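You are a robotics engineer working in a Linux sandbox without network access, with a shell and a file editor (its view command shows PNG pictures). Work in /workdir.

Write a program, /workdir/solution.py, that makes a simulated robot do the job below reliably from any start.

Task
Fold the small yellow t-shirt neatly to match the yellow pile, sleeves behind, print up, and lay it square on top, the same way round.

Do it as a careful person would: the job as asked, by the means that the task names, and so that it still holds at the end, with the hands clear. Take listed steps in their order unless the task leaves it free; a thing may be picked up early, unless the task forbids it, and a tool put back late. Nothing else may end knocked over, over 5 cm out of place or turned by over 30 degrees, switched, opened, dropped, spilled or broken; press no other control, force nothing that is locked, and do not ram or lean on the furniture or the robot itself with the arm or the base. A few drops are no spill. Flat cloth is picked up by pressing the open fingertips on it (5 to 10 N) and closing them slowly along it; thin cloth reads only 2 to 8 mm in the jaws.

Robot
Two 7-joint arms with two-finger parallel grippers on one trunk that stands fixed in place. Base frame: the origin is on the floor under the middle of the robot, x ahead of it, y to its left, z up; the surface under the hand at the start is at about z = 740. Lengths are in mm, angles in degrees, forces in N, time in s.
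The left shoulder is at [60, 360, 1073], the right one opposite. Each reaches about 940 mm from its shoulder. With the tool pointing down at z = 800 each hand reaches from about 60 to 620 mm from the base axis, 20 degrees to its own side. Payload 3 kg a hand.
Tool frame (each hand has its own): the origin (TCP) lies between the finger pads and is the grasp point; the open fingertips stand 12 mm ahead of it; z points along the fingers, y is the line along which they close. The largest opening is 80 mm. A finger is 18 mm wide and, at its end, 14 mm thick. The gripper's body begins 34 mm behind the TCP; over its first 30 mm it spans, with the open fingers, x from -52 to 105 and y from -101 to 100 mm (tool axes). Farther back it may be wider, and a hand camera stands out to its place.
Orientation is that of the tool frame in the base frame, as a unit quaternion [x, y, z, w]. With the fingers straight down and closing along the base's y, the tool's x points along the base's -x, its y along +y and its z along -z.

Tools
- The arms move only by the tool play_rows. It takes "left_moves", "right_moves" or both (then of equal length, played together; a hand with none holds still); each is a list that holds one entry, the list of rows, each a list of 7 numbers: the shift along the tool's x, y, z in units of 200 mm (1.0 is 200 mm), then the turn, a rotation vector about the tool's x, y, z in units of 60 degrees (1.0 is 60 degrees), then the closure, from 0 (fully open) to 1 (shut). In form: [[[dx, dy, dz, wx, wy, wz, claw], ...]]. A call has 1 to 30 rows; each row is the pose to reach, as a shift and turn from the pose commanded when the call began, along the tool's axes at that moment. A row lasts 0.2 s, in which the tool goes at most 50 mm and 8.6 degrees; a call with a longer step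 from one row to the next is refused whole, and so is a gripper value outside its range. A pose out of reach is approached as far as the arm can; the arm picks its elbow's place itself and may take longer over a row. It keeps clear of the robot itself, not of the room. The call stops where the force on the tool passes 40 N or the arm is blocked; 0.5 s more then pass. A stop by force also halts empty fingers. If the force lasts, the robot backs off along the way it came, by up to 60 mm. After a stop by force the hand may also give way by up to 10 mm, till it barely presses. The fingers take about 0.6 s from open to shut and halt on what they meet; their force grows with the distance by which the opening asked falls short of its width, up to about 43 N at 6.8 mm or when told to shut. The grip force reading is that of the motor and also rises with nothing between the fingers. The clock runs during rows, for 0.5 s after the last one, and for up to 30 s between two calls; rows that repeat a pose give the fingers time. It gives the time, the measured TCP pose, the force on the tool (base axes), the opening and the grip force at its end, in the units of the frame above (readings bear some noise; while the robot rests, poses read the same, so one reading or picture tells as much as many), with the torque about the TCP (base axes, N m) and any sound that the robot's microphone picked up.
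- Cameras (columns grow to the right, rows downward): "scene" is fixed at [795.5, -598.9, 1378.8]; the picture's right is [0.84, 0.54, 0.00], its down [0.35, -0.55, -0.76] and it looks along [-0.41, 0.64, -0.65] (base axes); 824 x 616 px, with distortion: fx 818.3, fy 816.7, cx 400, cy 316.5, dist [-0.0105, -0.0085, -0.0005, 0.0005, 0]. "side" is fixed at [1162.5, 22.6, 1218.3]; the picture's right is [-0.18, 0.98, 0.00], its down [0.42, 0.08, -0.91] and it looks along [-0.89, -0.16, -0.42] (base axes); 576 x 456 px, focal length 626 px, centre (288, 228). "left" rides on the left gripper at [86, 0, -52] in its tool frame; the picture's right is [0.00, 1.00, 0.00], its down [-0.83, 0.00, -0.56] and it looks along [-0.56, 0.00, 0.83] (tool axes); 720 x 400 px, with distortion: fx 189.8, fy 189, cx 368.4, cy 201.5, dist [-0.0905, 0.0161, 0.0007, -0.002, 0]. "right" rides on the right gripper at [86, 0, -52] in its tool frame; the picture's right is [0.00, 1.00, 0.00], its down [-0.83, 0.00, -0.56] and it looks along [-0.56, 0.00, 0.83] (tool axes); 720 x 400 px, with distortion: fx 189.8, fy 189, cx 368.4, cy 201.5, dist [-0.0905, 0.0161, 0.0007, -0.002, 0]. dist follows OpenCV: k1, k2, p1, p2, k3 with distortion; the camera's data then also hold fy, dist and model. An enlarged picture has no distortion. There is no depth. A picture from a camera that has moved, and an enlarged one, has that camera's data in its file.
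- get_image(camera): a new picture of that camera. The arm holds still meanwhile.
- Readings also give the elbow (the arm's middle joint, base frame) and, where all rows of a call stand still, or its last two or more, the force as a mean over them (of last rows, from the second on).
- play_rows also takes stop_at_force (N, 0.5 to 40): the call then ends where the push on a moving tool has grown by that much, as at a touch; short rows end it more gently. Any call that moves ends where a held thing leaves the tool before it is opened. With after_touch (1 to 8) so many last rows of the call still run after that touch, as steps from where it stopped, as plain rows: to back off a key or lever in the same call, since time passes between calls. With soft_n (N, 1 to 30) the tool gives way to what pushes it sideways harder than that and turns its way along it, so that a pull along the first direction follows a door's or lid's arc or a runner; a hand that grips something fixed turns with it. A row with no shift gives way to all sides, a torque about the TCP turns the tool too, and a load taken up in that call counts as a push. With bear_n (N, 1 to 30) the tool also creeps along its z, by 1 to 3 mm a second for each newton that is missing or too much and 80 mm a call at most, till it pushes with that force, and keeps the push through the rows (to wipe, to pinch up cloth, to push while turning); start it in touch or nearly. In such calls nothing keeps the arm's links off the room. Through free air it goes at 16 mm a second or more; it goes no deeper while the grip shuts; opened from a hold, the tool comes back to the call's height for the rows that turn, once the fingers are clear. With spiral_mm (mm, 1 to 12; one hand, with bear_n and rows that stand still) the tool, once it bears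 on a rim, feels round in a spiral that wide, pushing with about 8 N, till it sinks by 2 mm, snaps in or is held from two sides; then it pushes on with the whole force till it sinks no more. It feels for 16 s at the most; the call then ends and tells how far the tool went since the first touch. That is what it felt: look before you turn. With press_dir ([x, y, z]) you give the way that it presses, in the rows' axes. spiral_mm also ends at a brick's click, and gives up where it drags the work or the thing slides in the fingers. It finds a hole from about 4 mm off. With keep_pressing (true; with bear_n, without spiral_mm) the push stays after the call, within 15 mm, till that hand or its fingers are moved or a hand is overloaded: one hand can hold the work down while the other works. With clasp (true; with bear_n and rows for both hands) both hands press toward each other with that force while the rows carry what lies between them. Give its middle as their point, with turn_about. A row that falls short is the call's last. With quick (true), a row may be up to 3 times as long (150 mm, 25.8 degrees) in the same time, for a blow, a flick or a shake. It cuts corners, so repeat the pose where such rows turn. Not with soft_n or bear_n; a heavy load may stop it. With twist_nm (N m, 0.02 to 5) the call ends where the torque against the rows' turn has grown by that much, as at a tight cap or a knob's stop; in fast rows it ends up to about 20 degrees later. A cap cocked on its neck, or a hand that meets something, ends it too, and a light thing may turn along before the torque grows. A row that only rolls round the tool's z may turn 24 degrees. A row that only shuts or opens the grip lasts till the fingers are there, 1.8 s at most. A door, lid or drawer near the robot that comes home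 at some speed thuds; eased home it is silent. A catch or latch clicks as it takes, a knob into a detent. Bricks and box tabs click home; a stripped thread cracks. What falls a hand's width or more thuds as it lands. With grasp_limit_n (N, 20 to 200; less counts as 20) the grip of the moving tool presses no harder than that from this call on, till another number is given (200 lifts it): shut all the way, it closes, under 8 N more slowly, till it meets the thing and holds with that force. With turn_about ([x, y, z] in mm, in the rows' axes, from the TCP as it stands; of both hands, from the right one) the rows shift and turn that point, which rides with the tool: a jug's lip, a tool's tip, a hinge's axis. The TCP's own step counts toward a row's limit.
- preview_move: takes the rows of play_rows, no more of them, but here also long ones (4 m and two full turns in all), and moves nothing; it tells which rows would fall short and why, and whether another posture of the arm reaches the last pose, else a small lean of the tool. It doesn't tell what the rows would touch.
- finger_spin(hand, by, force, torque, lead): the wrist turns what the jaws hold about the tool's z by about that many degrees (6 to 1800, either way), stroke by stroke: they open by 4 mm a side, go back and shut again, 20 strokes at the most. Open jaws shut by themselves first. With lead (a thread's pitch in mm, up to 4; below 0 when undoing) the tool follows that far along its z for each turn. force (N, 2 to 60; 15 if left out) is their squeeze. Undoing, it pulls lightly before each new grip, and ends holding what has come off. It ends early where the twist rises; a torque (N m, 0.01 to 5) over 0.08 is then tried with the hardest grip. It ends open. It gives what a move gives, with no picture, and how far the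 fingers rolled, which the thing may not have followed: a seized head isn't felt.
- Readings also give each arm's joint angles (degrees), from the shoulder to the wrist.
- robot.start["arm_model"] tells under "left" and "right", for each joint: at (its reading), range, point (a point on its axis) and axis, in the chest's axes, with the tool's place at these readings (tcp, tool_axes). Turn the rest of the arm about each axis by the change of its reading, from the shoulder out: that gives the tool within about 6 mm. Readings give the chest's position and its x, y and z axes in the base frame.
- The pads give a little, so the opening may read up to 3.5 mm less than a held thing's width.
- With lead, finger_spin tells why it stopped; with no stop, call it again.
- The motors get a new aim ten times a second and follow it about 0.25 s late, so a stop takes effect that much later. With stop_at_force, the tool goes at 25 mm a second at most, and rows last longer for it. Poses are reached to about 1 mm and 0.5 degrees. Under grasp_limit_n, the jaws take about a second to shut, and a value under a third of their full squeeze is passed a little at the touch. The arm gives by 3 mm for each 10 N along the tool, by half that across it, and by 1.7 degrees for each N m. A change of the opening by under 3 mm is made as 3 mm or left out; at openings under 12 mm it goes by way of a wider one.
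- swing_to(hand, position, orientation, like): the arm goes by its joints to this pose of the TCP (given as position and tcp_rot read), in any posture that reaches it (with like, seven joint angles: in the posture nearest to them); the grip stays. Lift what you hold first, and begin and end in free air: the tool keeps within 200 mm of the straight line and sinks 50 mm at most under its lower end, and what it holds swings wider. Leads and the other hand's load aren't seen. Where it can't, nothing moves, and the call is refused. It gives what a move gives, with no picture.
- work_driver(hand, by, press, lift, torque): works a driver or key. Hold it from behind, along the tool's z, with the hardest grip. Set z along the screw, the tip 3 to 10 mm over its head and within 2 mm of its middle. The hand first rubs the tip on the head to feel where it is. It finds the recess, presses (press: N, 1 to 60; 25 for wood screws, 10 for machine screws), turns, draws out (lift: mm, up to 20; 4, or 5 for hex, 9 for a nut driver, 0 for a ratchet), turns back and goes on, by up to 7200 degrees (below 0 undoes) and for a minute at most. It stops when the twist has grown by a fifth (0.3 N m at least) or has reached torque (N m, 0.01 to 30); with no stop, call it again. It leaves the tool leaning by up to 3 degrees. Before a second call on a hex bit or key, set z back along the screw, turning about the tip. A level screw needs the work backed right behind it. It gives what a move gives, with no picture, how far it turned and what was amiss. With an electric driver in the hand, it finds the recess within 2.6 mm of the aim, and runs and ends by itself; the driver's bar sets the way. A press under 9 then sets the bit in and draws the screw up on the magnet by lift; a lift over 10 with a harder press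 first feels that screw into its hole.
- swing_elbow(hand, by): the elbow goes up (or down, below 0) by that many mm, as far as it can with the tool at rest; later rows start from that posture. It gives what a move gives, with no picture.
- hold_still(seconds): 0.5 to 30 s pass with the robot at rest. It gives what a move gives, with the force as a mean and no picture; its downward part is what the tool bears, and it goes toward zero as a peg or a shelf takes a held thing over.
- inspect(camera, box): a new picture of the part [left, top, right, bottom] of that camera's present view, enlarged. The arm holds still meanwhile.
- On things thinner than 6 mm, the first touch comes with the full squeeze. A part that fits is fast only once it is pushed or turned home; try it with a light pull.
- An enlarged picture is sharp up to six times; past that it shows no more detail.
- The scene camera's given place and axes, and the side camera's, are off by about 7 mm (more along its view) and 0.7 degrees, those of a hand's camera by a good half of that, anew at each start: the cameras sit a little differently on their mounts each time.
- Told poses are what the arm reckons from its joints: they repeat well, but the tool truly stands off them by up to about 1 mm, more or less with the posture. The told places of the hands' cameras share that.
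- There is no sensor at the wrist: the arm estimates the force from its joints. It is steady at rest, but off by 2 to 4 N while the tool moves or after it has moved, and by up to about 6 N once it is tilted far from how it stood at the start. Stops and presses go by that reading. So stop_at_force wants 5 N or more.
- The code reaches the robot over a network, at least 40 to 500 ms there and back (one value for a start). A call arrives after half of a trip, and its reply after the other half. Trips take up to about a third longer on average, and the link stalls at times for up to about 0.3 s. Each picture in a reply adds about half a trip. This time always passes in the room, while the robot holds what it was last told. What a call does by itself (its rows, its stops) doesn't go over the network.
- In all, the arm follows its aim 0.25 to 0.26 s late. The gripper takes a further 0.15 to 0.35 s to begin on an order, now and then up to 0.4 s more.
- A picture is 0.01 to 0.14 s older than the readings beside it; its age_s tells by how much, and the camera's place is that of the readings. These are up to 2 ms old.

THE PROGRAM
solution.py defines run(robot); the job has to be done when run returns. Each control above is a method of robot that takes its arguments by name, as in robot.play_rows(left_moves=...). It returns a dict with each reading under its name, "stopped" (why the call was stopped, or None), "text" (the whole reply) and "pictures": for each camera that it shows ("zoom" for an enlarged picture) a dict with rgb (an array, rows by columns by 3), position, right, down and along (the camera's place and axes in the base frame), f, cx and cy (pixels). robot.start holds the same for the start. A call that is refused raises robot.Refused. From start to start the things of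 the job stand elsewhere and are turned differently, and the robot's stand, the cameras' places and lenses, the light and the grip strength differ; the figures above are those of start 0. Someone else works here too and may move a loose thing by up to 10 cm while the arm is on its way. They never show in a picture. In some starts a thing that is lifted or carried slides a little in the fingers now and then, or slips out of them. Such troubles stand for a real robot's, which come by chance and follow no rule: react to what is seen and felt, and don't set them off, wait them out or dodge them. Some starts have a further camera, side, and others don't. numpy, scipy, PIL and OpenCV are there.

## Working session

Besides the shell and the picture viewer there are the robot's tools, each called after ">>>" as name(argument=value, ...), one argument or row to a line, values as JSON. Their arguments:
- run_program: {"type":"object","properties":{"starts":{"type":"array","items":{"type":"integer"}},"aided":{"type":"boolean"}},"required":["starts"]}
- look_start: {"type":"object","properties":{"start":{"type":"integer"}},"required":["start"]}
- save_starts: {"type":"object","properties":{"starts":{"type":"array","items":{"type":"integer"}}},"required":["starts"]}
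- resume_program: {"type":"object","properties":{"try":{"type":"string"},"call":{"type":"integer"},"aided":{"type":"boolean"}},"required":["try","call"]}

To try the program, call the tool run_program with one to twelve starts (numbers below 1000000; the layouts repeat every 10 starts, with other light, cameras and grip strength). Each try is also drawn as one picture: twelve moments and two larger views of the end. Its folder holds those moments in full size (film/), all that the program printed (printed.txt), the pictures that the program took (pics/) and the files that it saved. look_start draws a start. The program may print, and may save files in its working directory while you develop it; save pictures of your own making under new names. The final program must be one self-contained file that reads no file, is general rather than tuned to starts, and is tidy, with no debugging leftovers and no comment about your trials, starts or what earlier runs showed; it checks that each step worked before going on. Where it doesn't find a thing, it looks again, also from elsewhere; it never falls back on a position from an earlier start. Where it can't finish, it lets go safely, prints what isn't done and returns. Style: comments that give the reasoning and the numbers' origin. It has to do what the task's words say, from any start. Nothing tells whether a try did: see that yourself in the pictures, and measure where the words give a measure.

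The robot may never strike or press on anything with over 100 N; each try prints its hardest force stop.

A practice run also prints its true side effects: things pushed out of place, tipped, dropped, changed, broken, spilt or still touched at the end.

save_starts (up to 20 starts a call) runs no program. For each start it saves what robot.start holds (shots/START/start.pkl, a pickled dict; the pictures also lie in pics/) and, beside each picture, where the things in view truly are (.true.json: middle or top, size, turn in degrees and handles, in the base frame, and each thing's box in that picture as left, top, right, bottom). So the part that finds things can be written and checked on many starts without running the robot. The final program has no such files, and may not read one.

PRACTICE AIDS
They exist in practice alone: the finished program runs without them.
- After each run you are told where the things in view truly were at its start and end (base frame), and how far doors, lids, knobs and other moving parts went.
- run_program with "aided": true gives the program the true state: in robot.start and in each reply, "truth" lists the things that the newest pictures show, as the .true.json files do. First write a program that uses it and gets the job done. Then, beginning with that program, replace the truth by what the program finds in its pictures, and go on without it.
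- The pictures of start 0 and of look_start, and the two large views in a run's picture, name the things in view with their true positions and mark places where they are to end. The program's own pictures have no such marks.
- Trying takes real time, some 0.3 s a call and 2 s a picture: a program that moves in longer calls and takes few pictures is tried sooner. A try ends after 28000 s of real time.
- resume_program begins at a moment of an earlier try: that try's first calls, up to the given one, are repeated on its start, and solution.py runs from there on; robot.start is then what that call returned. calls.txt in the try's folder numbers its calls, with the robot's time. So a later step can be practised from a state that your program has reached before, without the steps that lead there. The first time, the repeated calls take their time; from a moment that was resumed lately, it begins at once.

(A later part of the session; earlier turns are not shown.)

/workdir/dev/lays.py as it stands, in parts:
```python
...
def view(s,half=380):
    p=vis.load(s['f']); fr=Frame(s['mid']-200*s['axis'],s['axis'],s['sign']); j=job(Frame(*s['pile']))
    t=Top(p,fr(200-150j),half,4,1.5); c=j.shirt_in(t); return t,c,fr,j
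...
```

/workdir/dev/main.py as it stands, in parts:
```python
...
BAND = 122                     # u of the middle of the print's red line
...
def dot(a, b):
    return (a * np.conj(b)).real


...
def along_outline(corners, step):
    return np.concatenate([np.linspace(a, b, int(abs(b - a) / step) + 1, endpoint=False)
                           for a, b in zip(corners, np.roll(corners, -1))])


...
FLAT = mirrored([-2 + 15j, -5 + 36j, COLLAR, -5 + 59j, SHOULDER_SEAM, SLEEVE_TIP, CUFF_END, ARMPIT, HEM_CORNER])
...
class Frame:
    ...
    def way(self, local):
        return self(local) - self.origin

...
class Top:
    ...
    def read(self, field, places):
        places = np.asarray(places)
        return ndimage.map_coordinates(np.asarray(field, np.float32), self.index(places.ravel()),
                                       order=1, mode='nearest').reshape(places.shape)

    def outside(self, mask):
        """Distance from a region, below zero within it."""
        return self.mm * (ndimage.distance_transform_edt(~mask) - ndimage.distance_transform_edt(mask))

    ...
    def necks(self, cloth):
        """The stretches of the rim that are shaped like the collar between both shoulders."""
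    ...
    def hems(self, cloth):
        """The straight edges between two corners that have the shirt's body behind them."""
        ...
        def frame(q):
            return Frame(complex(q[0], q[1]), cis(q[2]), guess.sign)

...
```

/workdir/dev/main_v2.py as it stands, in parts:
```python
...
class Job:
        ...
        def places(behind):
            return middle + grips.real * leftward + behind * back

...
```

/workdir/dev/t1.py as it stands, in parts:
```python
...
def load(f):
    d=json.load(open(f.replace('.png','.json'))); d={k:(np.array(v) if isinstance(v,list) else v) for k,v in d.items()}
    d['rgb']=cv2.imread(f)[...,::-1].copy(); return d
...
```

View /workdir/w/m.png

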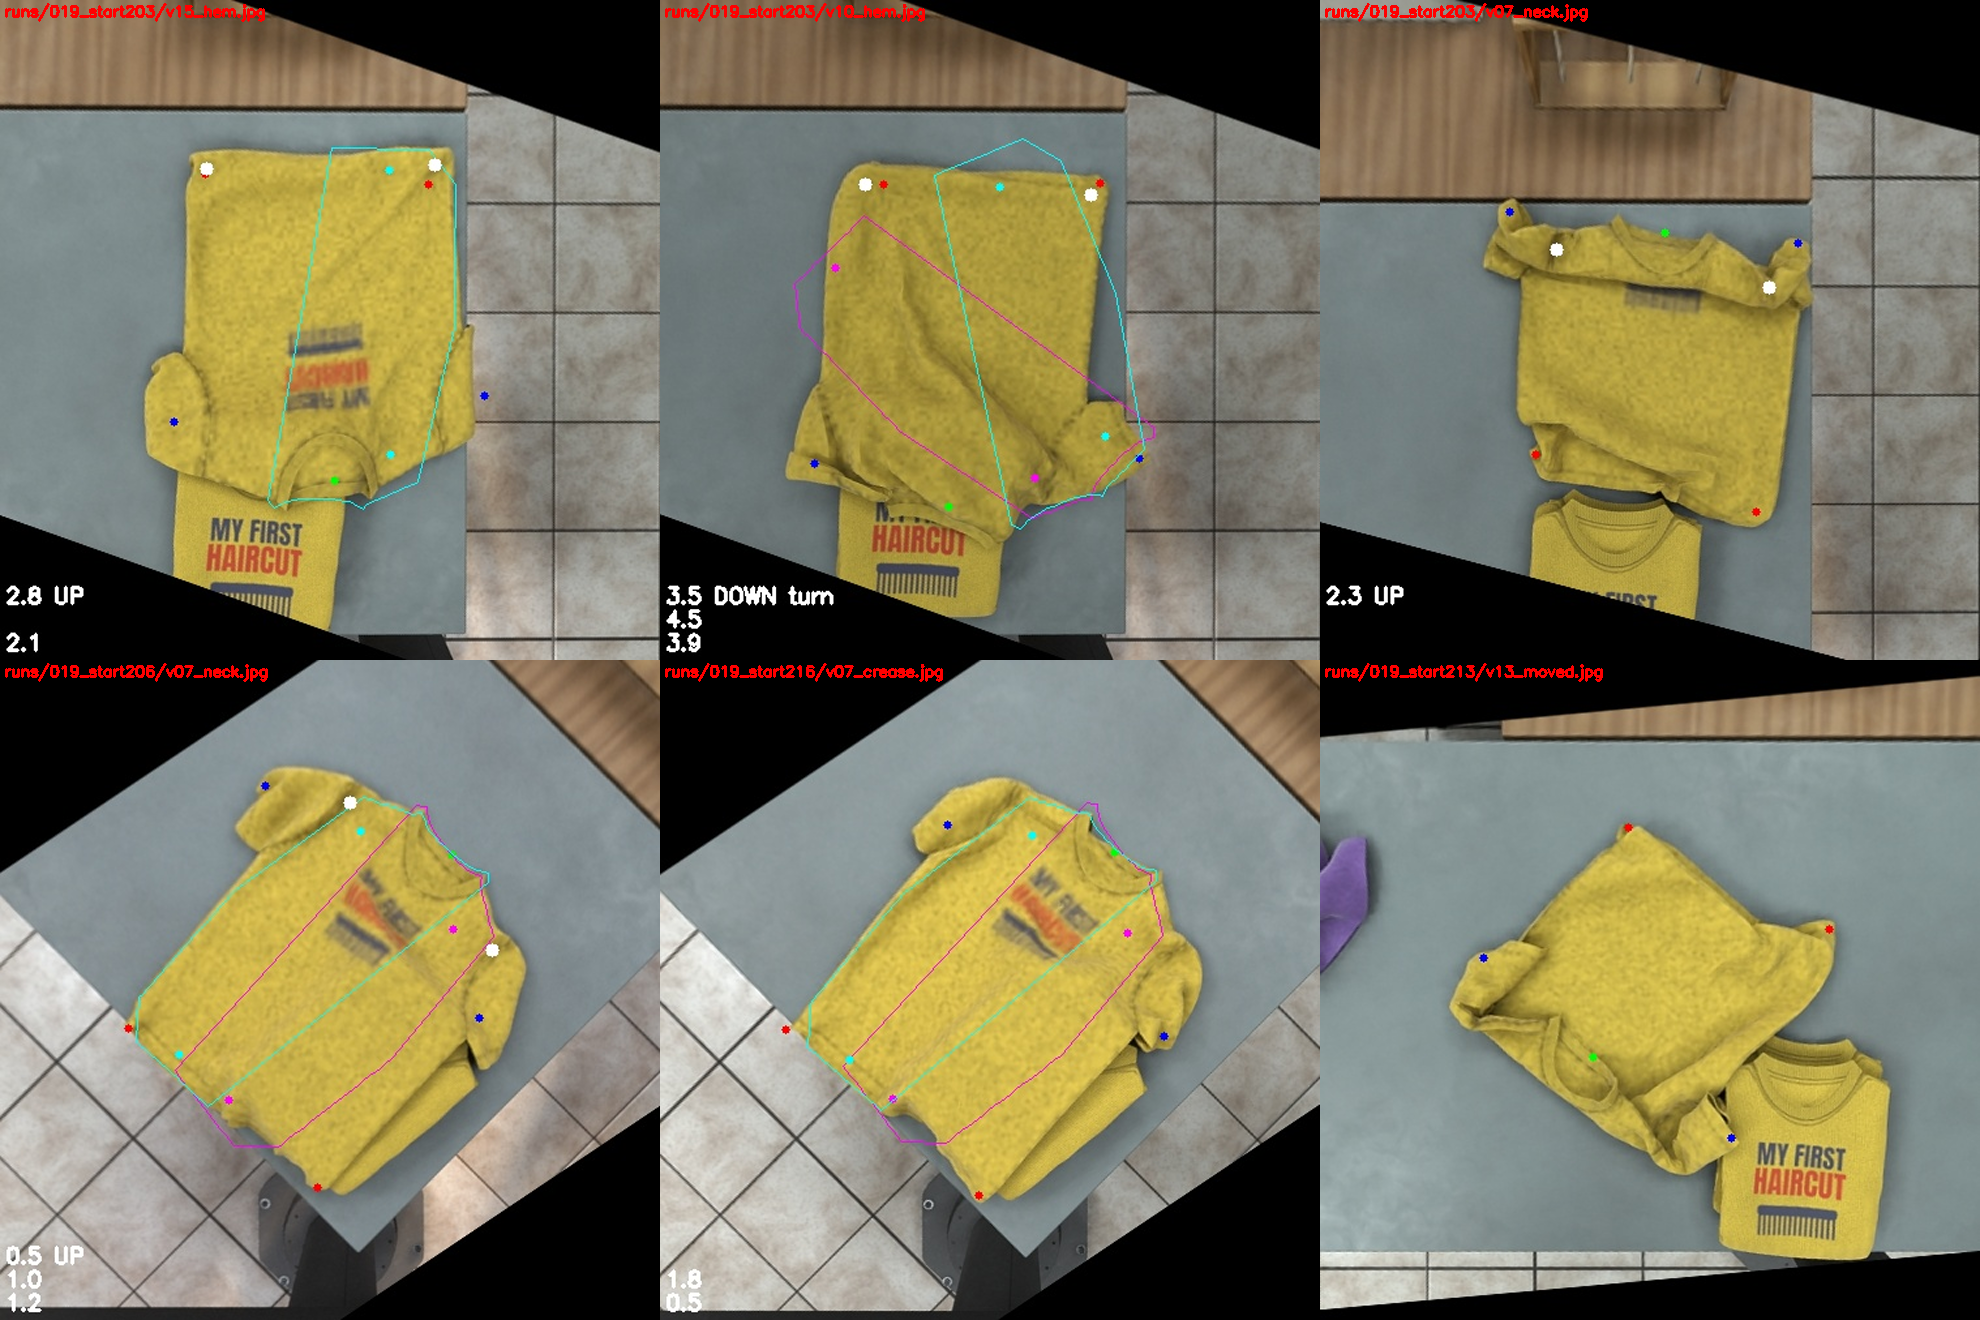

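```bash
cd /workdir; cat > /tmp/a.py <<'EOF'
import sys; sys.path.insert(0,'/workdir/dev')
from lays import *
S=pickle.load(open('/workdir/w/lays.pkl','rb'))
S=[s for s in S if s['kind'] in('ends','neck','hem')]
H=[];N=[]
flat=abs(cv2.contourArea(np.float32(np.column_stack([FLAT.real,FLAT.imag]))))
for s in S:
    try: t,c,fr,j=view(s)
    except Exception as e: continue
    T=s['truth']; area=c.sum()*t.mm**2/flat; hw=fr.way(1j if s['kind']=='hem' else -1j); out=t.outside(c); P=along_outline(FLAT,10)
    body=np.array([u+1j*v for u in range(140,390,20) for v in range(-130,131,20)])
    for h in t.hems(c):
        d=min(np.abs(h.places-T[:2]).max(),np.abs(h.places-T[1::-1]).max())
        m=t.read(out,h.frame(P)); 
        H.append((s['name'],s['kind'],d,h.flaw,np.abs(m[P.real>200]).mean(),area,dot(h.frame.axis,hw),t.read(c,h.frame(body)).mean(),abs(h.places[0]-h.places[1]), np.abs(m[P.real>395]).mean()))
    bands=t.bands(c)
    for n in t.necks(c):
        N.append((s['name'],s['kind'],abs(n.frame.origin-T[4]),n.flaw,any(abs(b.origin-n.frame(BAND))<22 for b in bands),area,dot(n.frame.axis,hw),t.read(c,n.frame(np.array([u+1j*v for u in range(30,150,20) for v in range(-100,101,20)]))).mean()))
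pickle.dump((H,N),open('/workdir/w/hn.pkl','wb'))
print('HEMS')
for h in sorted(H,key=lambda h:h[3]):
    if h[3]<11: print('%s %-8s %-4s d %3.0f flaw %4.1f long %4.1f area %.2f dot %5.2f body %.2f len %3.0f edge %.1f'%(('OK ' if h[2]<70 else 'bad',)+h))
print('NECKS')
for n in sorted(N,key=lambda h:h[3]):
    if 2.2<n[3]<4.6: print('%s %-8s %-4s d %3.0f flaw %4.1f band %d area %.2f dot %5.2f body %.2f'%(('OK ' if n[2]<35 else 'bad',)+n))
EOF
python3 /tmp/a.py
```

```text
HEMS
OK  190-296  hem  d  14 flaw  1.4 long  1.5 area 0.98 dot  1.00 body 1.00 len 296 edge 1.3
OK  208-200  hem  d  13 flaw  1.7 long  2.3 area 0.71 dot  1.00 body 0.86 len 302 edge 1.2
OK  209-137  hem  d  27 flaw  2.3 long  3.7 area 0.99 dot  1.00 body 1.00 len 286 edge 1.6
OK  203-164  neck d   9 flaw  2.7 long  4.1 area 0.53 dot  1.00 body 0.80 len 299 edge 1.0
OK  203-425  hem  d  44 flaw  2.7 long  3.3 area 0.79 dot  1.00 body 1.00 len 288 edge 3.2
OK  151-113  hem  d  25 flaw  2.8 long  3.1 area 0.97 dot  1.00 body 1.00 len 280 edge 2.7
OK  196-246  hem  d  31 flaw  3.0 long  5.2 area 0.57 dot  1.00 body 0.75 len 300 edge 2.3
OK  199-85   ends d  11 flaw  3.1 long  3.5 area 0.73 dot  1.00 body 1.00 len 304 edge 2.0
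OK  177-96   ends d   5 flaw  3.2 long  4.8 area 0.64 dot  0.96 body 0.90 len 297 edge 2.8
OK  196-68   ends d   8 flaw  3.2 long  3.8 area 0.62 dot  0.99 body 0.88 len 300 edge 1.7
OK  207-145  hem  d   8 flaw  3.2 long  3.6 area 1.00 dot  1.00 body 1.00 len 290 edge 2.3
OK  213-171  neck d   9 flaw  3.2 long  5.4 area 0.48 dot  1.00 body 0.71 len 296 edge 2.4
OK  178-68   ends d   6 flaw  3.3 long  3.6 area 0.84 dot  1.00 body 1.00 len 308 edge 1.0
OK  151-78   ends d   9 flaw  3.3 long  3.9 area 0.62 dot  0.99 body 0.85 len 307 edge 1.4
OK  203-241  hem  d  38 flaw  3.4 long  3.9 area 0.76 dot  1.00 body 1.00 len 292 edge 2.6
bad 186-391  neck d 310 flaw  3.4 long  4.3 area 0.64 dot  0.10 body 0.99 len 307 edge 4.3
OK  198-72   ends d  11 flaw  3.4 long  4.0 area 0.82 dot  1.00 body 1.00 len 310 edge 1.2
OK  200-175  neck d  10 flaw  3.5 long  3.6 area 0.96 dot  1.00 body 1.00 len 291 edge 1.9
bad 207-104  ends d 316 flaw  3.6 long  4.5 area 0.77 dot  0.05 body 0.97 len 320 edge 4.3
OK  158-114  ends d  42 flaw  3.7 long  8.7 area 0.71 dot  0.48 body 0.82 len 280 edge 2.4
OK  191-310  neck d  11 flaw  3.7 long  4.2 area 0.96 dot  1.00 body 1.00 len 298 edge 3.8
OK  209-403  neck d  15 flaw  3.8 long  4.1 area 1.08 dot  1.00 body 1.00 len 298 edge 2.8
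bad 199-85   ends d 325 flaw  3.8 long  6.6 area 0.73 dot  0.11 body 0.96 len 320 edge 3.8
OK  191-385  hem  d  17 flaw  3.8 long  4.6 area 1.04 dot  1.00 body 1.00 len 314 edge 1.2
bad 213-138  neck d 287 flaw  3.9 long  4.5 area 0.67 dot  0.02 body 0.99 len 287 edge 3.1
OK  177-132  hem  d  28 flaw  3.9 long  4.8 area 1.02 dot  1.00 body 1.00 len 301 edge 2.5
OK  205-183  hem  d   9 flaw  4.0 long  9.4 area 0.88 dot  1.00 body 0.90 len 283 edge 2.6
OK  198-112  hem  d  10 flaw  4.0 long  5.0 area 0.98 dot  1.00 body 1.00 len 304 edge 2.2
OK  172-94   ends d   2 flaw  4.1 long  5.0 area 0.65 dot  0.99 body 0.92 len 298 edge 2.0
OK  173-385  ends d   3 flaw  4.1 long  5.5 area 0.68 dot  1.00 body 0.92 len 298 edge 1.2
bad 203-135  neck d 313 flaw  4.1 long  5.5 area 0.71 dot  0.00 body 1.00 len 326 edge 2.4
OK  208-75   ends d  11 flaw  4.2 long  5.0 area 0.87 dot  1.00 body 1.00 len 315 edge 1.4
OK  153-369  ends d   9 flaw  4.2 long  4.7 area 0.66 dot  1.00 body 0.95 len 292 edge 3.4
bad 186-114  neck d 282 flaw  4.2 long  5.6 area 0.68 dot  0.10 body 1.00 len 318 edge 4.8
OK  213-138  neck d   9 flaw  4.3 long  5.9 area 0.67 dot  1.00 body 1.00 len 273 edge 3.4
OK  198-155  hem  d  37 flaw  4.3 long  4.9 area 0.98 dot  1.00 body 1.00 len 312 edge 2.1
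OK  172-128  hem  d  55 flaw  4.4 long  4.7 area 0.99 dot  1.00 body 1.00 len 320 edge 2.9
OK  208-115  hem  d  12 flaw  4.4 long  7.5 area 0.97 dot  1.00 body 0.95 len 314 edge 1.9
OK  209-107  neck d  27 flaw  4.4 long  4.4 area 0.89 dot  1.00 body 1.00 len 270 edge 3.2
OK  178-105  hem  d   9 flaw  4.4 long  5.1 area 1.03 dot  1.00 body 1.00 len 313 edge 2.5
OK  195-116  neck d  20 flaw  4.5 long  5.7 area 1.01 dot  1.00 body 1.00 len 275 edge 2.9
bad 207-104  ends d 304 flaw  4.5 long  5.6 area 0.77 dot -0.01 body 0.97 len 288 edge 6.1
OK  195-382  neck d  17 flaw  4.6 long  5.9 area 0.96 dot  1.00 body 1.00 len 296 edge 3.8
OK  207-104  ends d   5 flaw  4.6 long  5.9 area 0.77 dot  1.00 body 1.00 len 302 edge 1.3
bad 213-350  neck d 291 flaw  4.7 long  6.5 area 0.68 dot  0.19 body 0.97 len 289 edge 4.0
OK  153-318  hem  d  58 flaw  4.7 long  7.3 area 0.64 dot  0.99 body 0.93 len 307 edge 4.6
OK  198-195  neck d   9 flaw  4.8 long  5.5 area 0.95 dot  1.00 body 1.00 len 316 edge 1.3
OK  198-225  hem  d  12 flaw  4.8 long  5.7 area 1.02 dot  1.00 body 1.00 len 305 edge 2.0
OK  207-406  neck d  31 flaw  4.9 long  4.1 area 0.94 dot  1.00 body 1.00 len 259 edge 3.8
OK  174-79   ends d   6 flaw  4.9 long  6.0 area 0.71 dot  1.00 body 0.97 len 312 edge 1.8
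bad 196-179  neck d 303 flaw  5.1 long  7.6 area 0.69 dot -0.07 body 0.97 len 302 edge 2.8
OK  194-373  hem  d  16 flaw  5.1 long  6.2 area 1.03 dot  1.00 body 1.00 len 307 edge 2.0
OK  194-328  neck d  13 flaw  5.5 long  7.7 area 0.78 dot  0.94 body 0.96 len 290 edge 5.7
OK  196-213  hem  d  25 flaw  5.5 long 15.1 area 0.65 dot  1.00 body 0.68 len 298 edge 2.7
bad 186-260  neck d 305 flaw  5.5 long  8.2 area 0.66 dot -0.02 body 0.96 len 320 edge 2.7
OK  193-157  hem  d  27 flaw  5.5 long  9.9 area 0.61 dot  0.01 body 0.88 len 296 edge 2.3
bad 198-72   ends d 331 flaw  6.0 long  6.3 area 0.82 dot  0.01 body 1.00 len 323 edge 3.9
OK  196-179  neck d  28 flaw  6.1 long  7.6 area 0.69 dot  1.00 body 1.00 len 292 edge 8.1
bad 196-246  hem  d 383 flaw  6.2 long  7.2 area 0.57 dot -0.99 body 0.64 len 297 edge 8.7
bad 203-164  neck d 243 flaw  6.3 long  7.4 area 0.53 dot -1.00 body 0.79 len 325 edge 4.1
OK  186-176  ends d  68 flaw  6.4 long 12.9 area 0.51 dot  0.65 body 0.68 len 338 edge 2.9
OK  173-81   ends d  43 flaw  6.4 long  7.6 area 0.72 dot  1.00 body 1.00 len 317 edge 3.9
bad 213-138  neck d 282 flaw  6.4 long  8.7 area 0.67 dot  0.15 body 0.97 len 278 edge 4.5
OK  203-135  neck d  24 flaw  6.4 long  8.9 area 0.71 dot  1.00 body 1.00 len 255 edge 5.3
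bad 204-209  neck d 257 flaw  6.4 long 12.6 area 0.36 dot  0.96 body 0.52 len 257 edge 5.0
bad 186-114  neck d 345 flaw  6.5 long  6.0 area 0.68 dot  0.07 body 0.99 len 341 edge 4.4
bad 151-199  hem  d 388 flaw  6.5 long 10.5 area 0.72 dot  1.00 body 0.93 len 318 edge 6.4
bad 190-205  neck d 372 flaw  6.6 long  8.5 area 0.78 dot -0.99 body 0.97 len 289 edge 6.5
bad 196-179  neck d 303 flaw  6.7 long  7.5 area 0.69 dot -1.00 body 0.99 len 344 edge 4.1
bad 198-72   ends d 348 flaw  6.7 long  7.0 area 0.82 dot  0.02 body 1.00 len 340 edge 4.0
bad 193-127  neck d 267 flaw  6.8 long  8.3 area 0.52 dot  1.00 body 0.81 len 268 edge 6.5
OK  191-72   ends d  14 flaw  6.8 long 13.4 area 0.62 dot  0.45 body 0.79 len 287 edge 3.1
bad 204-244  hem  d 267 flaw  6.8 long 14.0 area 0.70 dot  1.00 body 0.90 len 285 edge 2.5
OK  213-350  neck d   5 flaw  6.9 long 10.6 area 0.68 dot  1.00 body 0.96 len 261 edge 6.6
bad 196-179  neck d 302 flaw  7.0 long  8.8 area 0.69 dot  0.18 body 0.96 len 312 edge 7.9
OK  151-317  ends d  12 flaw  7.1 long 14.1 area 0.54 dot  0.50 body 0.68 len 287 edge 4.8
bad 173-81   ends d 326 flaw  7.1 long  9.0 area 0.72 dot  0.03 body 0.96 len 324 edge 3.8
bad 153-369  ends d 325 flaw  7.3 long  9.5 area 0.66 dot  0.09 body 0.92 len 319 edge 7.3
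OK  153-142  ends d  26 flaw  7.3 long 16.6 area 0.57 dot  0.67 body 0.76 len 289 edge 2.7
OK  202-172  hem  d  13 flaw  7.4 long  8.6 area 0.75 dot -0.91 body 0.91 len 279 edge 6.8
OK  192-244  ends d  31 flaw  7.4 long 16.3 area 0.56 dot  0.63 body 0.75 len 313 edge 3.1
bad 202-254  ends d 312 flaw  7.5 long 10.6 area 0.60 dot  0.23 body 0.87 len 313 edge 4.9
bad 193-127  neck d 311 flaw  7.6 long 10.4 area 0.52 dot -1.00 body 0.80 len 332 edge 2.9
bad 203-135  neck d 250 flaw  7.6 long 10.5 area 0.71 dot  0.24 body 0.96 len 255 edge 8.0
bad 167-382  hem  d 304 flaw  7.7 long 11.7 area 0.49 dot  1.00 body 0.79 len 300 edge 6.7
bad 192-140  ends d 181 flaw  7.7 long 10.2 area 0.65 dot  0.26 body 0.90 len 298 edge 10.0
OK  192-409  ends d  27 flaw  7.8 long 15.0 area 0.57 dot  0.61 body 0.77 len 310 edge 4.9
bad 213-350  neck d 329 flaw  7.8 long  9.5 area 0.68 dot -1.00 body 0.97 len 320 edge 2.4
bad 174-79   ends d 310 flaw  7.9 long 12.7 area 0.71 dot  0.10 body 0.91 len 310 edge 6.5
bad 199-85   ends d 295 flaw  8.0 long  9.0 area 0.73 dot -0.08 body 1.00 len 292 edge 5.5
bad 178-68   ends d 333 flaw  8.1 long  8.7 area 0.84 dot  0.06 body 1.00 len 334 edge 4.7
bad 183-123  neck d 270 flaw  8.1 long  8.6 area 0.76 dot  0.05 body 1.00 len 271 edge 5.6
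bad 186-260  neck d 329 flaw  8.1 long 11.2 area 0.66 dot -1.00 body 0.95 len 289 edge 7.5
OK  202-297  ends d  46 flaw  8.1 long 14.9 area 0.58 dot  0.65 body 0.79 len 320 edge 5.6
bad 203-135  neck d 313 flaw  8.1 long  7.4 area 0.71 dot -1.00 body 0.99 len 340 edge 5.9
bad 153-275  ends d 287 flaw  8.1 long 11.6 area 0.49 dot  0.73 body 0.72 len 279 edge 4.2
OK  205-148  neck d  27 flaw  8.3 long  9.0 area 0.89 dot  1.00 body 0.99 len 256 edge 5.5
OK  204-352  neck d  33 flaw  8.3 long 16.0 area 0.44 dot -0.21 body 0.64 len 271 edge 4.6
OK  203-390  neck d  43 flaw  8.3 long 11.7 area 0.69 dot  1.00 body 0.93 len 281 edge 6.1
bad 181-78   ends d 165 flaw  8.3 long 13.4 area 0.62 dot  0.18 body 0.85 len 332 edge 9.2
OK  201-392  neck d  20 flaw  8.3 long 17.6 area 0.56 dot -0.32 body 0.71 len 316 edge 3.5
bad 174-79   ends d 318 flaw  8.3 long 11.7 area 0.71 dot  0.01 body 0.93 len 296 edge 6.7
bad 178-68   ends d 332 flaw  8.3 long  8.9 area 0.84 dot -0.03 body 1.00 len 333 edge 5.2
bad 202-378  ends d 207 flaw  8.4 long 10.3 area 0.72 dot  0.25 body 0.92 len 321 edge 11.6
bad 173-385  ends d 304 flaw  8.4 long 13.4 area 0.68 dot  0.15 body 0.86 len 302 edge 8.1
OK  186-260  neck d  19 flaw  8.4 long 10.6 area 0.66 dot  0.98 body 0.94 len 266 edge 9.8
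bad 193-157  hem  d 288 flaw  8.4 long  7.8 area 0.61 dot  1.00 body 0.91 len 294 edge 12.4
bad 186-298  hem  d  71 flaw  8.6 long 21.2 area 0.36 dot  1.00 body 0.54 len 317 edge 3.4
OK  192-319  ends d  30 flaw  8.6 long 17.7 area 0.58 dot  0.64 body 0.76 len 298 edge 3.3
bad 202-129  neck d  72 flaw  8.7 long 10.1 area 0.71 dot -0.98 body 0.99 len 265 edge 8.1
OK  170-384  ends d  40 flaw  8.7 long 17.4 area 0.37 dot  0.77 body 0.54 len 295 edge 5.1
bad 172-94   ends d 323 flaw  8.7 long 14.1 area 0.65 dot  0.26 body 0.85 len 324 edge 7.7
bad 187-94   ends d 150 flaw  8.8 long 12.5 area 0.69 dot  0.23 body 0.88 len 256 edge 8.8
bad 202-85   ends d 342 flaw  8.9 long 16.5 area 0.41 dot  0.75 body 0.62 len 342 edge 5.6
bad 156-406  ends d 306 flaw  9.0 long 16.6 area 0.37 dot  0.84 body 0.53 len 340 edge 5.8
bad 159-363  ends d 167 flaw  9.1 long 10.0 area 0.74 dot  0.25 body 0.93 len 333 edge 11.5
bad 193-80   ends d 224 flaw  9.1 long 11.5 area 0.32 dot  0.97 body 0.41 len 317 edge 9.5
bad 186-298  hem  d 283 flaw  9.1 long  9.8 area 0.36 dot  0.02 body 0.52 len 284 edge 12.7
bad 208-75   ends d 329 flaw  9.2 long 10.3 area 0.87 dot  0.04 body 1.00 len 337 edge 4.6
bad 178-201  ends d 378 flaw  9.2 long 18.3 area 0.52 dot  0.47 body 0.74 len 309 edge 7.9
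bad 152-187  ends d  74 flaw  9.3 long 17.5 area 0.46 dot  0.75 body 0.64 len 321 edge 7.2
bad 167-90   ends d  78 flaw  9.3 long 11.6 area 0.68 dot  0.41 body 0.89 len 327 edge 11.1
OK  202-85   ends d  28 flaw  9.3 long 18.0 area 0.41 dot  0.73 body 0.63 len 288 edge 4.6
bad 167-382  hem  d 308 flaw  9.4 long 16.2 area 0.49 dot -0.33 body 0.78 len 317 edge 10.5
bad 202-331  hem  d 288 flaw  9.5 long 15.6 area 0.64 dot  0.97 body 0.80 len 292 edge 9.5
bad 196-213  hem  d 359 flaw  9.5 long 18.7 area 0.65 dot -0.96 body 0.75 len 333 edge 8.9
bad 170-80   ends d 192 flaw  9.5 long  9.9 area 0.78 dot  0.26 body 0.95 len 343 edge 11.3
bad 173-81   ends d 316 flaw  9.6 long 12.2 area 0.72 dot  0.03 body 0.93 len 271 edge 7.8
bad 203-205  neck d 294 flaw  9.7 long 10.8 area 0.55 dot -1.00 body 0.85 len 276 edge 9.5
bad 194-240  ends d 107 flaw  9.7 long 12.9 area 0.63 dot  0.29 body 0.86 len 303 edge 9.3
bad 150-86   ends d 141 flaw  9.7 long  9.2 area 0.76 dot  0.07 body 0.97 len 337 edge 13.3
bad 213-350  neck d 292 flaw  9.7 long  8.5 area 0.68 dot  0.06 body 0.97 len 297 edge 12.7
bad 205-107  ends d 113 flaw  9.7 long 12.3 area 0.66 dot  0.29 body 0.88 len 309 edge 10.6
bad 208-75   ends d 335 flaw  9.9 long 10.9 area 0.87 dot -0.02 body 1.00 len 339 edge 5.9
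bad 176-358  ends d 167 flaw 10.0 long 10.7 area 0.74 dot  0.25 body 0.93 len 327 edge 10.8
OK  201-328  neck d  11 flaw 10.0 long 19.4 area 0.55 dot -0.30 body 0.70 len 312 edge 4.6
bad 167-382  hem  d 258 flaw 10.1 long 15.1 area 0.49 dot -0.61 body 0.75 len 323 edge 8.7
bad 200-127  ends d 200 flaw 10.1 long 12.1 area 0.69 dot  0.28 body 0.89 len 331 edge 10.6
bad 186-176  ends d 333 flaw 10.3 long 14.8 area 0.51 dot  0.76 body 0.64 len 311 edge 4.4
bad 203-390  neck d 296 flaw 10.4 long 10.7 area 0.69 dot  0.13 body 0.96 len 317 edge 8.1
bad 203-425  hem  d 290 flaw 10.4 long 10.4 area 0.79 dot  0.11 body 0.97 len 325 edge 2.9
bad 206-78   ends d 167 flaw 10.5 long 14.3 area 0.69 dot  0.29 body 0.84 len 338 edge 10.4
bad 153-369  ends d 288 flaw 10.6 long 15.4 area 0.66 dot  0.23 body 0.87 len 284 edge 9.0
bad 179-134  ends d 125 flaw 10.6 long 14.5 area 0.57 dot  0.50 body 0.82 len 321 edge 11.6
bad 192-244  ends d 314 flaw 10.6 long 13.5 area 0.56 dot  0.84 body 0.78 len 305 edge 5.8
bad 156-342  ends d 113 flaw 10.6 long 14.1 area 0.56 dot  0.63 body 0.82 len 328 edge 9.4
bad 151-78   ends d 326 flaw 10.7 long 16.8 area 0.62 dot  0.27 body 0.82 len 322 edge 7.3
OK  198-390  ends d  64 flaw 10.7 long 15.1 area 0.60 dot  0.43 body 0.82 len 300 edge 9.7
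bad 186-229  ends d 117 flaw 10.7 long 15.6 area 0.61 dot  0.23 body 0.79 len 307 edge 11.8
bad 196-281  hem  d  85 flaw 10.8 long 16.0 area 0.58 dot  0.99 body 0.69 len 291 edge 9.7
bad 176-265  ends d 124 flaw 10.8 long 14.1 area 0.70 dot  0.33 body 0.89 len 321 edge 13.2
bad 175-283  ends d 325 flaw 10.9 long 21.8 area 0.38 dot  0.80 body 0.48 len 326 edge 3.4
OK  153-275  ends d  59 flaw 10.9 long 17.8 area 0.49 dot  0.71 body 0.75 len 274 edge 6.7
bad 202-172  hem  d 366 flaw 11.0 long 17.7 area 0.75 dot  0.99 body 0.87 len 317 edge 8.4
bad 209-71   ends d 283 flaw 11.0 long 15.0 area 0.65 dot  0.97 body 0.89 len 325 edge 8.4
NECKS
OK  187-94   ends d   5 flaw  2.3 band 1 area 0.69 dot -0.83 body 1.00
OK  203-135  neck d   8 flaw  2.3 band 0 area 0.71 dot  1.00 body 1.00
OK  173-334  ends d   6 flaw  2.3 band 0 area 0.68 dot -0.61 body 1.00
OK  183-421  ends d   5 flaw  2.3 band 0 area 0.66 dot -0.70 body 0.95
OK  209-71   ends d   7 flaw  2.4 band 0 area 0.65 dot -0.77 body 1.00
OK  192-319  ends d  19 flaw  2.4 band 0 area 0.58 dot -0.63 body 0.91
OK  193-80   ends d   9 flaw  2.5 band 0 area 0.32 dot -0.84 body 0.49
bad 206-232  neck d  98 flaw  2.5 band 0 area 0.67 dot  0.95 body 0.82
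bad 201-364  neck d  94 flaw  2.5 band 0 area 0.56 dot  0.94 body 0.88
OK  203-164  neck d   3 flaw  2.7 band 0 area 0.53 dot  1.00 body 1.00
OK  201-392  neck d   5 flaw  2.7 band 1 area 0.56 dot  1.00 body 0.98
OK  198-195  neck d  13 flaw  2.7 band 0 area 0.95 dot  1.00 body 1.00
bad 206-122  neck d 103 flaw  2.7 band 0 area 0.66 dot  0.97 body 0.98
< truncated lines 171-263 >
...d 0 area 0.71 dot  0.98 body 0.95
OK  200-175  neck d  16 flaw  3.9 band 0 area 0.96 dot  1.00 body 1.00
OK  191-310  neck d  30 flaw  3.9 band 0 area 0.96 dot  1.00 body 1.00
OK  201-243  neck d   7 flaw  3.9 band 0 area 0.55 dot  1.00 body 1.00
bad 209-107  neck d  81 flaw  3.9 band 0 area 0.89 dot  0.99 body 0.97
bad 152-224  hem  d 168 flaw  3.9 band 0 area 0.83 dot  0.79 body 0.85
bad 206-78   ends d 114 flaw  3.9 band 0 area 0.69 dot -0.94 body 1.00
bad 213-171  neck d  99 flaw  3.9 band 0 area 0.48 dot  1.00 body 0.77
bad 178-105  hem  d  92 flaw  3.9 band 0 area 1.03 dot  0.95 body 0.99
bad 197-110  ends d 103 flaw  3.9 band 0 area 0.80 dot -0.93 body 1.00
bad 201-76   ends d 123 flaw  3.9 band 0 area 0.54 dot -0.73 body 0.86
bad 157-98   ends d 122 flaw  3.9 band 0 area 0.75 dot -0.94 body 0.98
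bad 156-342  ends d  91 flaw  3.9 band 0 area 0.56 dot -0.68 body 1.00
bad 202-378  ends d 111 flaw  3.9 band 0 area 0.72 dot -0.94 body 1.00
bad 186-76   ends d 197 flaw  3.9 band 0 area 0.56 dot  0.91 body 0.75
bad 204-421  ends d 187 flaw  3.9 band 0 area 0.64 dot  1.00 body 0.76
bad 152-187  ends d  98 flaw  3.9 band 0 area 0.46 dot  0.91 body 0.73
bad 167-192  ends d 102 flaw  4.0 band 0 area 0.66 dot -0.96 body 1.00
bad 159-89   ends d 114 flaw  4.0 band 0 area 0.61 dot -0.95 body 0.98
bad 213-350  neck d 162 flaw  4.0 band 0 area 0.68 dot -0.23 body 0.91
bad 204-281  hem  d 185 flaw  4.0 band 0 area 0.66 dot -1.00 body 1.00
bad 201-243  neck d 267 flaw  4.0 band 0 area 0.55 dot -0.89 body 0.84
bad 204-139  ends d  90 flaw  4.0 band 0 area 0.56 dot -0.95 body 1.00
bad 205-107  ends d 109 flaw  4.0 band 0 area 0.66 dot -0.93 body 1.00
bad 176-114  ends d 127 flaw  4.0 band 0 area 0.38 dot -0.89 body 0.77
bad 201-290  ends d  99 flaw  4.0 band 0 area 0.61 dot -0.97 body 1.00
bad 156-342  ends d 335 flaw  4.0 band 0 area 0.56 dot -0.67 body 0.77
bad 206-203  ends d 113 flaw  4.0 band 0 area 0.61 dot -0.95 body 1.00
bad 213-295  ends d 113 flaw  4.0 band 0 area 0.47 dot -0.58 body 0.67
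bad 156-342  ends d  86 flaw  4.0 band 0 area 0.56 dot -0.66 body 1.00
bad 201-290  ends d 102 flaw  4.0 band 0 area 0.61 dot -0.97 body 1.00
bad 152-79   ends d  85 flaw  4.0 band 0 area 0.74 dot -0.46 body 0.98
bad 156-406  ends d 327 flaw  4.0 band 0 area 0.37 dot -0.78 body 0.62
bad 191-385  hem  d 108 flaw  4.0 band 0 area 1.04 dot  0.90 body 1.00
bad 204-73   ends d 122 flaw  4.0 band 0 area 0.40 dot -0.90 body 0.91
bad 156-406  ends d  84 flaw  4.0 band 0 area 0.37 dot  1.00 body 0.80
bad 216-256  ends d 331 flaw  4.0 band 0 area 0.58 dot  0.99 body 0.58
bad 192-352  neck d  87 flaw  4.0 band 0 area 0.63 dot  0.99 body 1.00
bad 157-323  ends d 311 flaw  4.0 band 0 area 0.62 dot -0.59 body 0.68
bad 152-187  ends d 118 flaw  4.0 band 0 area 0.46 dot -0.72 body 0.97
bad 208-115  hem  d 103 flaw  4.0 band 0 area 0.97 dot  0.89 body 0.91
bad 204-323  ends d 124 flaw  4.0 band 0 area 0.54 dot -0.54 body 0.72
bad 198-195  neck d 108 flaw  4.0 band 0 area 0.95 dot  0.96 body 0.95
bad 200-175  neck d  93 flaw  4.1 band 0 area 0.96 dot  0.98 body 0.98
OK  195-382  neck d  24 flaw  4.1 band 0 area 0.96 dot  1.00 body 1.00
bad 174-108  hem  d 331 flaw  4.1 band 0 area 0.99 dot -0.08 body 1.00
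bad 173-81   ends d 189 flaw  4.1 band 0 area 0.72 dot -0.98 body 1.00
bad 204-421  ends d 112 flaw  4.1 band 0 area 0.64 dot -0.90 body 1.00
bad 156-71   ends d 103 flaw  4.1 band 0 area 0.63 dot -0.95 body 1.00
bad 183-79   ends d 122 flaw  4.1 band 0 area 0.63 dot -0.39 body 0.85
bad 204-244  hem  d 224 flaw  4.1 band 0 area 0.70 dot -1.00 body 0.88
OK  191-310  neck d  30 flaw  4.1 band 0 area 0.96 dot  1.00 body 1.00
bad 196-146  ends d 118 flaw  4.1 band 0 area 0.58 dot -0.94 body 0.98
bad 175-336  ends d 110 flaw  4.1 band 0 area 0.80 dot -0.45 body 0.97
OK  159-174  ends d  21 flaw  4.1 band 0 area 0.59 dot -0.63 body 1.00
bad 192-140  ends d 327 flaw  4.1 band 0 area 0.65 dot -0.52 body 0.71
bad 216-428  ends d 315 flaw  4.1 band 0 area 0.63 dot  0.95 body 0.76
bad 159-309  ends d  53 flaw  4.1 band 0 area 0.40 dot  1.00 body 0.70
bad 196-281  hem  d 116 flaw  4.1 band 0 area 0.58 dot  0.91 body 0.85
bad 202-411  neck d 279 flaw  4.1 band 0 area 0.77 dot -0.99 body 1.00
bad 192-244  ends d  98 flaw  4.1 band 0 area 0.56 dot -0.81 body 1.00
bad 179-134  ends d 111 flaw  4.1 band 0 area 0.57 dot -0.83 body 1.00
bad 213-98   ends d 329 flaw  4.1 band 0 area 0.52 dot -0.60 body 0.32
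bad 198-390  ends d 113 flaw  4.1 band 0 area 0.60 dot -0.90 body 1.00
bad 178-68   ends d 157 flaw  4.2 band 0 area 0.84 dot  1.00 body 0.67
bad 203-205  neck d 167 flaw  4.2 band 0 area 0.55 dot -0.91 body 1.00
OK  205-148  neck d  28 flaw  4.2 band 0 area 0.89 dot  0.99 body 1.00
OK  205-148  neck d  28 flaw  4.2 band 0 area 0.89 dot  0.99 body 1.00
bad 151-113  hem  d 126 flaw  4.2 band 0 area 0.97 dot  0.95 body 0.97
bad 209-403  neck d 139 flaw  4.2 band 0 area 1.08 dot  0.89 body 0.97
bad 194-127  ends d 123 flaw  4.2 band 0 area 0.49 dot -0.50 body 0.94
bad 204-352  neck d 170 flaw  4.2 band 0 area 0.44 dot  0.19 body 0.98
bad 160-94   ends d 113 flaw  4.2 band 0 area 0.77 dot -0.94 body 1.00
bad 209-376  ends d 122 flaw  4.2 band 0 area 0.82 dot -0.43 body 0.97
bad 202-129  neck d 142 flaw  4.2 band 0 area 0.71 dot -0.06 body 1.00
bad 203-337  ends d 119 flaw  4.2 band 0 area 0.50 dot -0.96 body 1.00
OK  190-205  neck d   3 flaw  4.2 band 0 area 0.78 dot  1.00 body 1.00
bad 201-328  neck d 302 flaw  4.2 band 0 area 0.55 dot -0.84 body 0.79
bad 203-95   ends d 121 flaw  4.2 band 0 area 0.58 dot -0.41 body 0.89
bad 201-207  ends d 114 flaw  4.2 band 0 area 0.51 dot -1.00 body 1.00
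bad 206-203  ends d 120 flaw  4.2 band 0 area 0.61 dot -0.49 body 0.85
bad 192-409  ends d 108 flaw  4.2 band 0 area 0.57 dot -0.81 body 1.00
bad 201-207  ends d 195 flaw  4.2 band 0 area 0.51 dot  0.96 body 0.76
bad 205-148  neck d  70 flaw  4.2 band 0 area 0.89 dot  0.99 body 1.00
bad 216-428  ends d 168 flaw  4.2 band 0 area 0.63 dot  0.98 body 0.71
bad 195-76   ends d 116 flaw  4.2 band 0 area 0.74 dot -0.95 body 1.00
bad 209-107  neck d 315 flaw  4.2 band 0 area 0.89 dot -1.00 body 0.95
bad 197-110  ends d 124 flaw  4.2 band 0 area 0.80 dot -0.44 body 0.95
bad 191-385  hem  d 128 flaw  4.2 band 0 area 1.04 dot  0.93 body 0.98
bad 209-107  neck d  96 flaw  4.2 band 0 area 0.89 dot  1.00 body 1.00
bad 216-428  ends d 113 flaw  4.2 band 0 area 0.63 dot -0.90 body 0.98
bad 203-205  neck d  96 flaw  4.3 band 0 area 0.55 dot  0.99 body 0.86
bad 167-301  ends d 117 flaw  4.3 band 0 area 0.61 dot -0.96 body 0.99
bad 195-116  neck d 339 flaw  4.3 band 0 area 1.01 dot -0.13 body 1.00
bad 192-185  neck d 211 flaw  4.3 band 0 area 0.82 dot -0.00 body 1.00
bad 198-225  hem  d 114 flaw  4.3 band 0 area 1.02 dot  0.95 body 1.00
bad 176-265  ends d 120 flaw  4.3 band 0 area 0.70 dot -0.40 body 0.88
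bad 200-127  ends d 116 flaw  4.3 band 0 area 0.69 dot -0.42 body 0.90
bad 183-79   ends d 116 flaw  4.3 band 0 area 0.63 dot -0.93 body 0.99
bad 174-108  hem  d  77 flaw  4.3 band 0 area 0.99 dot  0.94 body 1.00
OK  200-175  neck d  17 flaw  4.3 band 0 area 0.96 dot  1.00 body 1.00
bad 177-132  hem  d 340 flaw  4.3 band 0 area 1.02 dot -0.09 body 1.00
bad 174-79   ends d 177 flaw  4.3 band 0 area 0.71 dot  0.96 body 0.69
bad 150-86   ends d 142 flaw  4.3 band 0 area 0.76 dot -0.38 body 0.91
bad 202-85   ends d 105 flaw  4.3 band 0 area 0.41 dot  1.00 body 0.95
bad 192-244  ends d 120 flaw  4.3 band 0 area 0.56 dot  1.00 body 0.82
bad 200-127  ends d 117 flaw  4.3 band 0 area 0.69 dot -0.95 body 0.99
bad 186-176  ends d  94 flaw  4.3 band 0 area 0.51 dot  0.88 body 0.82
OK  191-223  neck d  24 flaw  4.3 band 0 area 0.52 dot  0.99 body 0.98
bad 192-319  ends d 148 flaw  4.3 band 0 area 0.58 dot  1.00 body 0.85
bad 194-127  ends d  86 flaw  4.3 band 0 area 0.49 dot  1.00 body 0.83
bad 186-298  hem  d 317 flaw  4.3 band 0 area 0.36 dot -1.00 body 0.73
bad 192-140  ends d  96 flaw  4.3 band 0 area 0.65 dot -0.89 body 1.00
bad 172-128  hem  d 123 flaw  4.3 band 0 area 0.99 dot  0.89 body 0.97
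bad 152-224  hem  d 331 flaw  4.3 band 0 area 0.83 dot -0.94 body 0.85
bad 198-390  ends d 328 flaw  4.4 band 0 area 0.60 dot -0.60 body 0.65
bad 201-207  ends d 137 flaw  4.4 band 0 area 0.51 dot -0.63 body 0.82
bad 181-78   ends d 123 flaw  4.4 band 0 area 0.62 dot -0.94 body 0.98
bad 206-341  ends d 320 flaw  4.4 band 0 area 0.43 dot  0.94 body 0.64
bad 196-342  ends d  87 flaw  4.4 band 0 area 0.54 dot  0.02 body 0.81
bad 151-317  ends d 385 flaw  4.4 band 0 area 0.54 dot -0.40 body 0.85
bad 192-352  neck d 171 flaw  4.4 band 0 area 0.63 dot  0.04 body 1.00
bad 216-72   ends d 115 flaw  4.4 band 0 area 0.70 dot -0.42 body 0.92
bad 192-185  neck d 115 flaw  4.4 band 0 area 0.82 dot  1.00 body 0.94
bad 154-74   ends d 339 flaw  4.4 band 0 area 0.74 dot  0.92 body 0.80
bad 203-164  neck d 202 flaw  4.4 band 0 area 0.53 dot  0.09 body 0.95
bad 190-296  hem  d 118 flaw  4.4 band 0 area 0.98 dot  0.91 body 1.00
OK  174-108  hem  d  10 flaw  4.4 band 0 area 0.99 dot  1.00 body 1.00
bad 209-403  neck d 120 flaw  4.4 band 0 area 1.08 dot  0.93 body 0.98
bad 191-72   ends d 407 flaw  4.4 band 0 area 0.62 dot -0.37 body 0.83
bad 192-185  neck d  95 flaw  4.4 band 0 area 0.82 dot  1.00 body 0.92
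bad 194-373  hem  d 139 flaw  4.4 band 0 area 1.03 dot  0.92 body 0.92
bad 204-73   ends d 139 flaw  4.4 band 0 area 0.40 dot -1.00 body 0.98
bad 153-318  hem  d 247 flaw  4.4 band 0 area 0.64 dot -0.99 body 0.93
bad 173-81   ends d 182 flaw  4.4 band 0 area 0.72 dot -0.06 body 1.00
bad 157-98   ends d 336 flaw  4.4 band 0 area 0.75 dot  1.00 body 0.85
bad 204-73   ends d 137 flaw  4.4 band 0 area 0.40 dot  1.00 body 0.58
OK  192-409  ends d   6 flaw  4.4 band 0 area 0.57 dot -0.69 body 0.89
bad 198-112  hem  d 134 flaw  4.4 band 0 area 0.98 dot  0.89 body 0.96
bad 207-313  ends d 338 flaw  4.4 band 0 area 0.61 dot  1.00 body 0.78
bad 213-138  neck d 259 flaw  4.4 band 0 area 0.67 dot -0.05 body 0.91
bad 181-78   ends d 121 flaw  4.4 band 0 area 0.62 dot -0.34 body 0.83
bad 174-108  hem  d  97 flaw  4.4 band 0 area 0.99 dot  0.96 body 1.00
bad 170-215  ends d 102 flaw  4.4 band 0 area 0.59 dot -0.39 body 0.71
bad 178-373  ends d 131 flaw  4.4 band 0 area 0.52 dot -0.99 body 1.00
bad 186-260  neck d 168 flaw  4.4 band 0 area 0.66 dot  0.06 body 0.93
bad 175-336  ends d 350 flaw  4.4 band 0 area 0.80 dot  1.00 body 0.78
bad 196-146  ends d 126 flaw  4.4 band 0 area 0.58 dot -0.43 body 0.75
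bad 183-123  neck d 223 flaw  4.4 band 0 area 0.76 dot -1.00 body 1.00
bad 204-139  ends d 282 flaw  4.4 band 0 area 0.56 dot  1.00 body 0.81
bad 154-74   ends d 123 flaw  4.4 band 0 area 0.74 dot -0.94 body 0.98
bad 208-163  hem  d 124 flaw  4.5 band 0 area 0.75 dot  0.93 body 0.90
bad 159-89   ends d 322 flaw  4.5 band 0 area 0.61 dot -0.54 body 0.64
bad 192-409  ends d 328 flaw  4.5 band 0 area 0.57 dot -0.54 body 0.89
bad 209-403  neck d 356 flaw  4.5 band 0 area 1.08 dot -0.04 body 1.00
bad 201-364  neck d 303 flaw  4.5 band 0 area 0.56 dot -0.87 body 0.83
bad 174-108  hem  d 431 flaw  4.5 band 0 area 0.99 dot -1.00 body 1.00
bad 186-176  ends d 341 flaw  4.5 band 0 area 0.51 dot -0.58 body 0.65
bad 183-123  neck d 105 flaw  4.5 band 0 area 0.76 dot  1.00 body 0.97
bad 192-352  neck d 205 flaw  4.5 band 0 area 0.63 dot -0.17 body 1.00
bad 205-148  neck d 361 flaw  4.5 band 0 area 0.89 dot -1.00 body 1.00
bad 171-83   ends d 336 flaw  4.5 band 0 area 0.59 dot -0.65 body 0.59
bad 186-229  ends d 120 flaw  4.5 band 0 area 0.61 dot -0.95 body 0.98
bad 195-382  neck d 211 flaw  4.5 band 0 area 0.96 dot  0.01 body 1.00
bad 178-373  ends d 248 flaw  4.5 band 0 area 0.52 dot  0.97 body 0.85
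bad 176-182  ends d 140 flaw  4.5 band 0 area 0.61 dot -0.96 body 0.98
bad 190-151  ends d 137 flaw  4.5 band 0 area 0.54 dot  1.00 body 0.86
bad 199-85   ends d 129 flaw  4.5 band 0 area 0.73 dot  1.00 body 0.70
bad 203-164  neck d  91 flaw  4.5 band 0 area 0.53 dot  1.00 body 0.95
bad 167-382  hem  d 125 flaw  4.5 band 0 area 0.49 dot  0.42 body 0.98
bad 194-373  hem  d 120 flaw  4.5 band 0 area 1.03 dot  0.93 body 0.97
bad 155-73   ends d 135 flaw  4.5 band 0 area 0.78 dot -0.38 body 0.94
bad 203-241  hem  d 319 flaw  4.5 band 0 area 0.76 dot -0.14 body 1.00
bad 194-328  neck d  64 flaw  4.5 band 0 area 0.78 dot  0.98 body 1.00
bad 195-116  neck d  75 flaw  4.5 band 0 area 1.01 dot  0.97 body 1.00
bad 196-281  hem  d 375 flaw  4.5 band 0 area 0.58 dot -1.00 body 0.92
bad 151-113  hem  d 351 flaw  4.5 band 0 area 0.97 dot -0.03 body 0.91
bad 201-328  neck d 119 flaw  4.5 band 0 area 0.55 dot  0.93 body 0.71
bad 203-390  neck d 247 flaw  4.5 band 0 area 0.69 dot -0.99 body 0.97
bad 178-105  hem  d 110 flaw  4.5 band 0 area 1.03 dot  0.96 body 1.00
bad 178-249  ends d 351 flaw  4.5 band 0 area 0.81 dot  1.00 body 0.83
bad 192-84   ends d 125 flaw  4.5 band 0 area 0.57 dot -0.97 body 0.98
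bad 201-127  neck d  90 flaw  4.5 band 0 area 0.53 dot  0.99 body 0.98
bad 175-229  ends d  81 flaw  4.5 band 0 area 0.53 dot -0.98 body 1.00
bad 159-309  ends d 257 flaw  4.5 band 0 area 0.40 dot  0.99 body 0.78
bad 176-265  ends d 164 flaw  4.5 band 0 area 0.70 dot -0.99 body 0.95
bad 175-229  ends d 165 flaw  4.5 band 0 area 0.53 dot -1.00 body 0.89
bad 153-318  hem  d  93 flaw  4.5 band 0 area 0.64 dot  0.26 body 1.00
bad 207-145  hem  d 121 flaw  4.5 band 0 area 1.00 dot  0.94 body 0.92
bad 171-83   ends d 130 flaw  4.5 band 0 area 0.59 dot -0.41 body 0.72
bad 153-142  ends d 122 flaw  4.5 band 0 area 0.57 dot -0.86 body 1.00
bad 176-182  ends d 111 flaw  4.5 band 0 area 0.61 dot -0.26 body 0.77
bad 186-355  ends d 320 flaw  4.5 band 0 area 0.69 dot  0.87 body 0.80
bad 172-128  hem  d 397 flaw  4.5 band 0 area 0.99 dot -1.00 body 1.00
bad 190-151  ends d 120 flaw  4.5 band 0 area 0.54 dot -0.86 body 0.98
bad 209-71   ends d 331 flaw  4.5 band 0 area 0.65 dot -0.63 body 0.70
bad 216-72   ends d 355 flaw  4.5 band 0 area 0.70 dot -0.49 body 0.71
bad 206-389  ends d 129 flaw  4.6 band 0 area 0.53 dot -0.98 body 0.98
bad 202-254  ends d 169 flaw  4.6 band 0 area 0.60 dot -0.23 body 1.00
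bad 198-155  hem  d 107 flaw  4.6 band 0 area 0.98 dot  0.94 body 1.00
bad 216-256  ends d 120 flaw  4.6 band 0 area 0.58 dot -0.93 body 0.98
bad 183-421  ends d 350 flaw  4.6 band 0 area 0.66 dot -0.54 body 0.67
bad 175-86   ends d 133 flaw  4.6 band 0 area 0.70 dot -0.42 body 0.91
bad 194-240  ends d 173 flaw  4.6 band 0 area 0.63 dot -0.98 body 0.90
bad 158-391  ends d 192 flaw  4.6 band 0 area 0.48 dot -0.83 body 0.97
bad 208-200  hem  d 110 flaw  4.6 band 1 area 0.71 dot  0.83 body 0.83
bad 186-76   ends d 136 flaw  4.6 band 0 area 0.56 dot -0.58 body 0.83
bad 203-135  neck d 188 flaw  4.6 band 0 area 0.71 dot  0.01 body 0.88
bad 202-172  hem  d 106 flaw  4.6 band 0 area 0.75 dot -0.99 body 0.98
bad 207-367  ends d 364 flaw  4.6 band 0 area 0.83 dot  0.99 body 0.83
bad 203-390  neck d 128 flaw  4.6 band 0 area 0.69 dot  1.00 body 0.78
```

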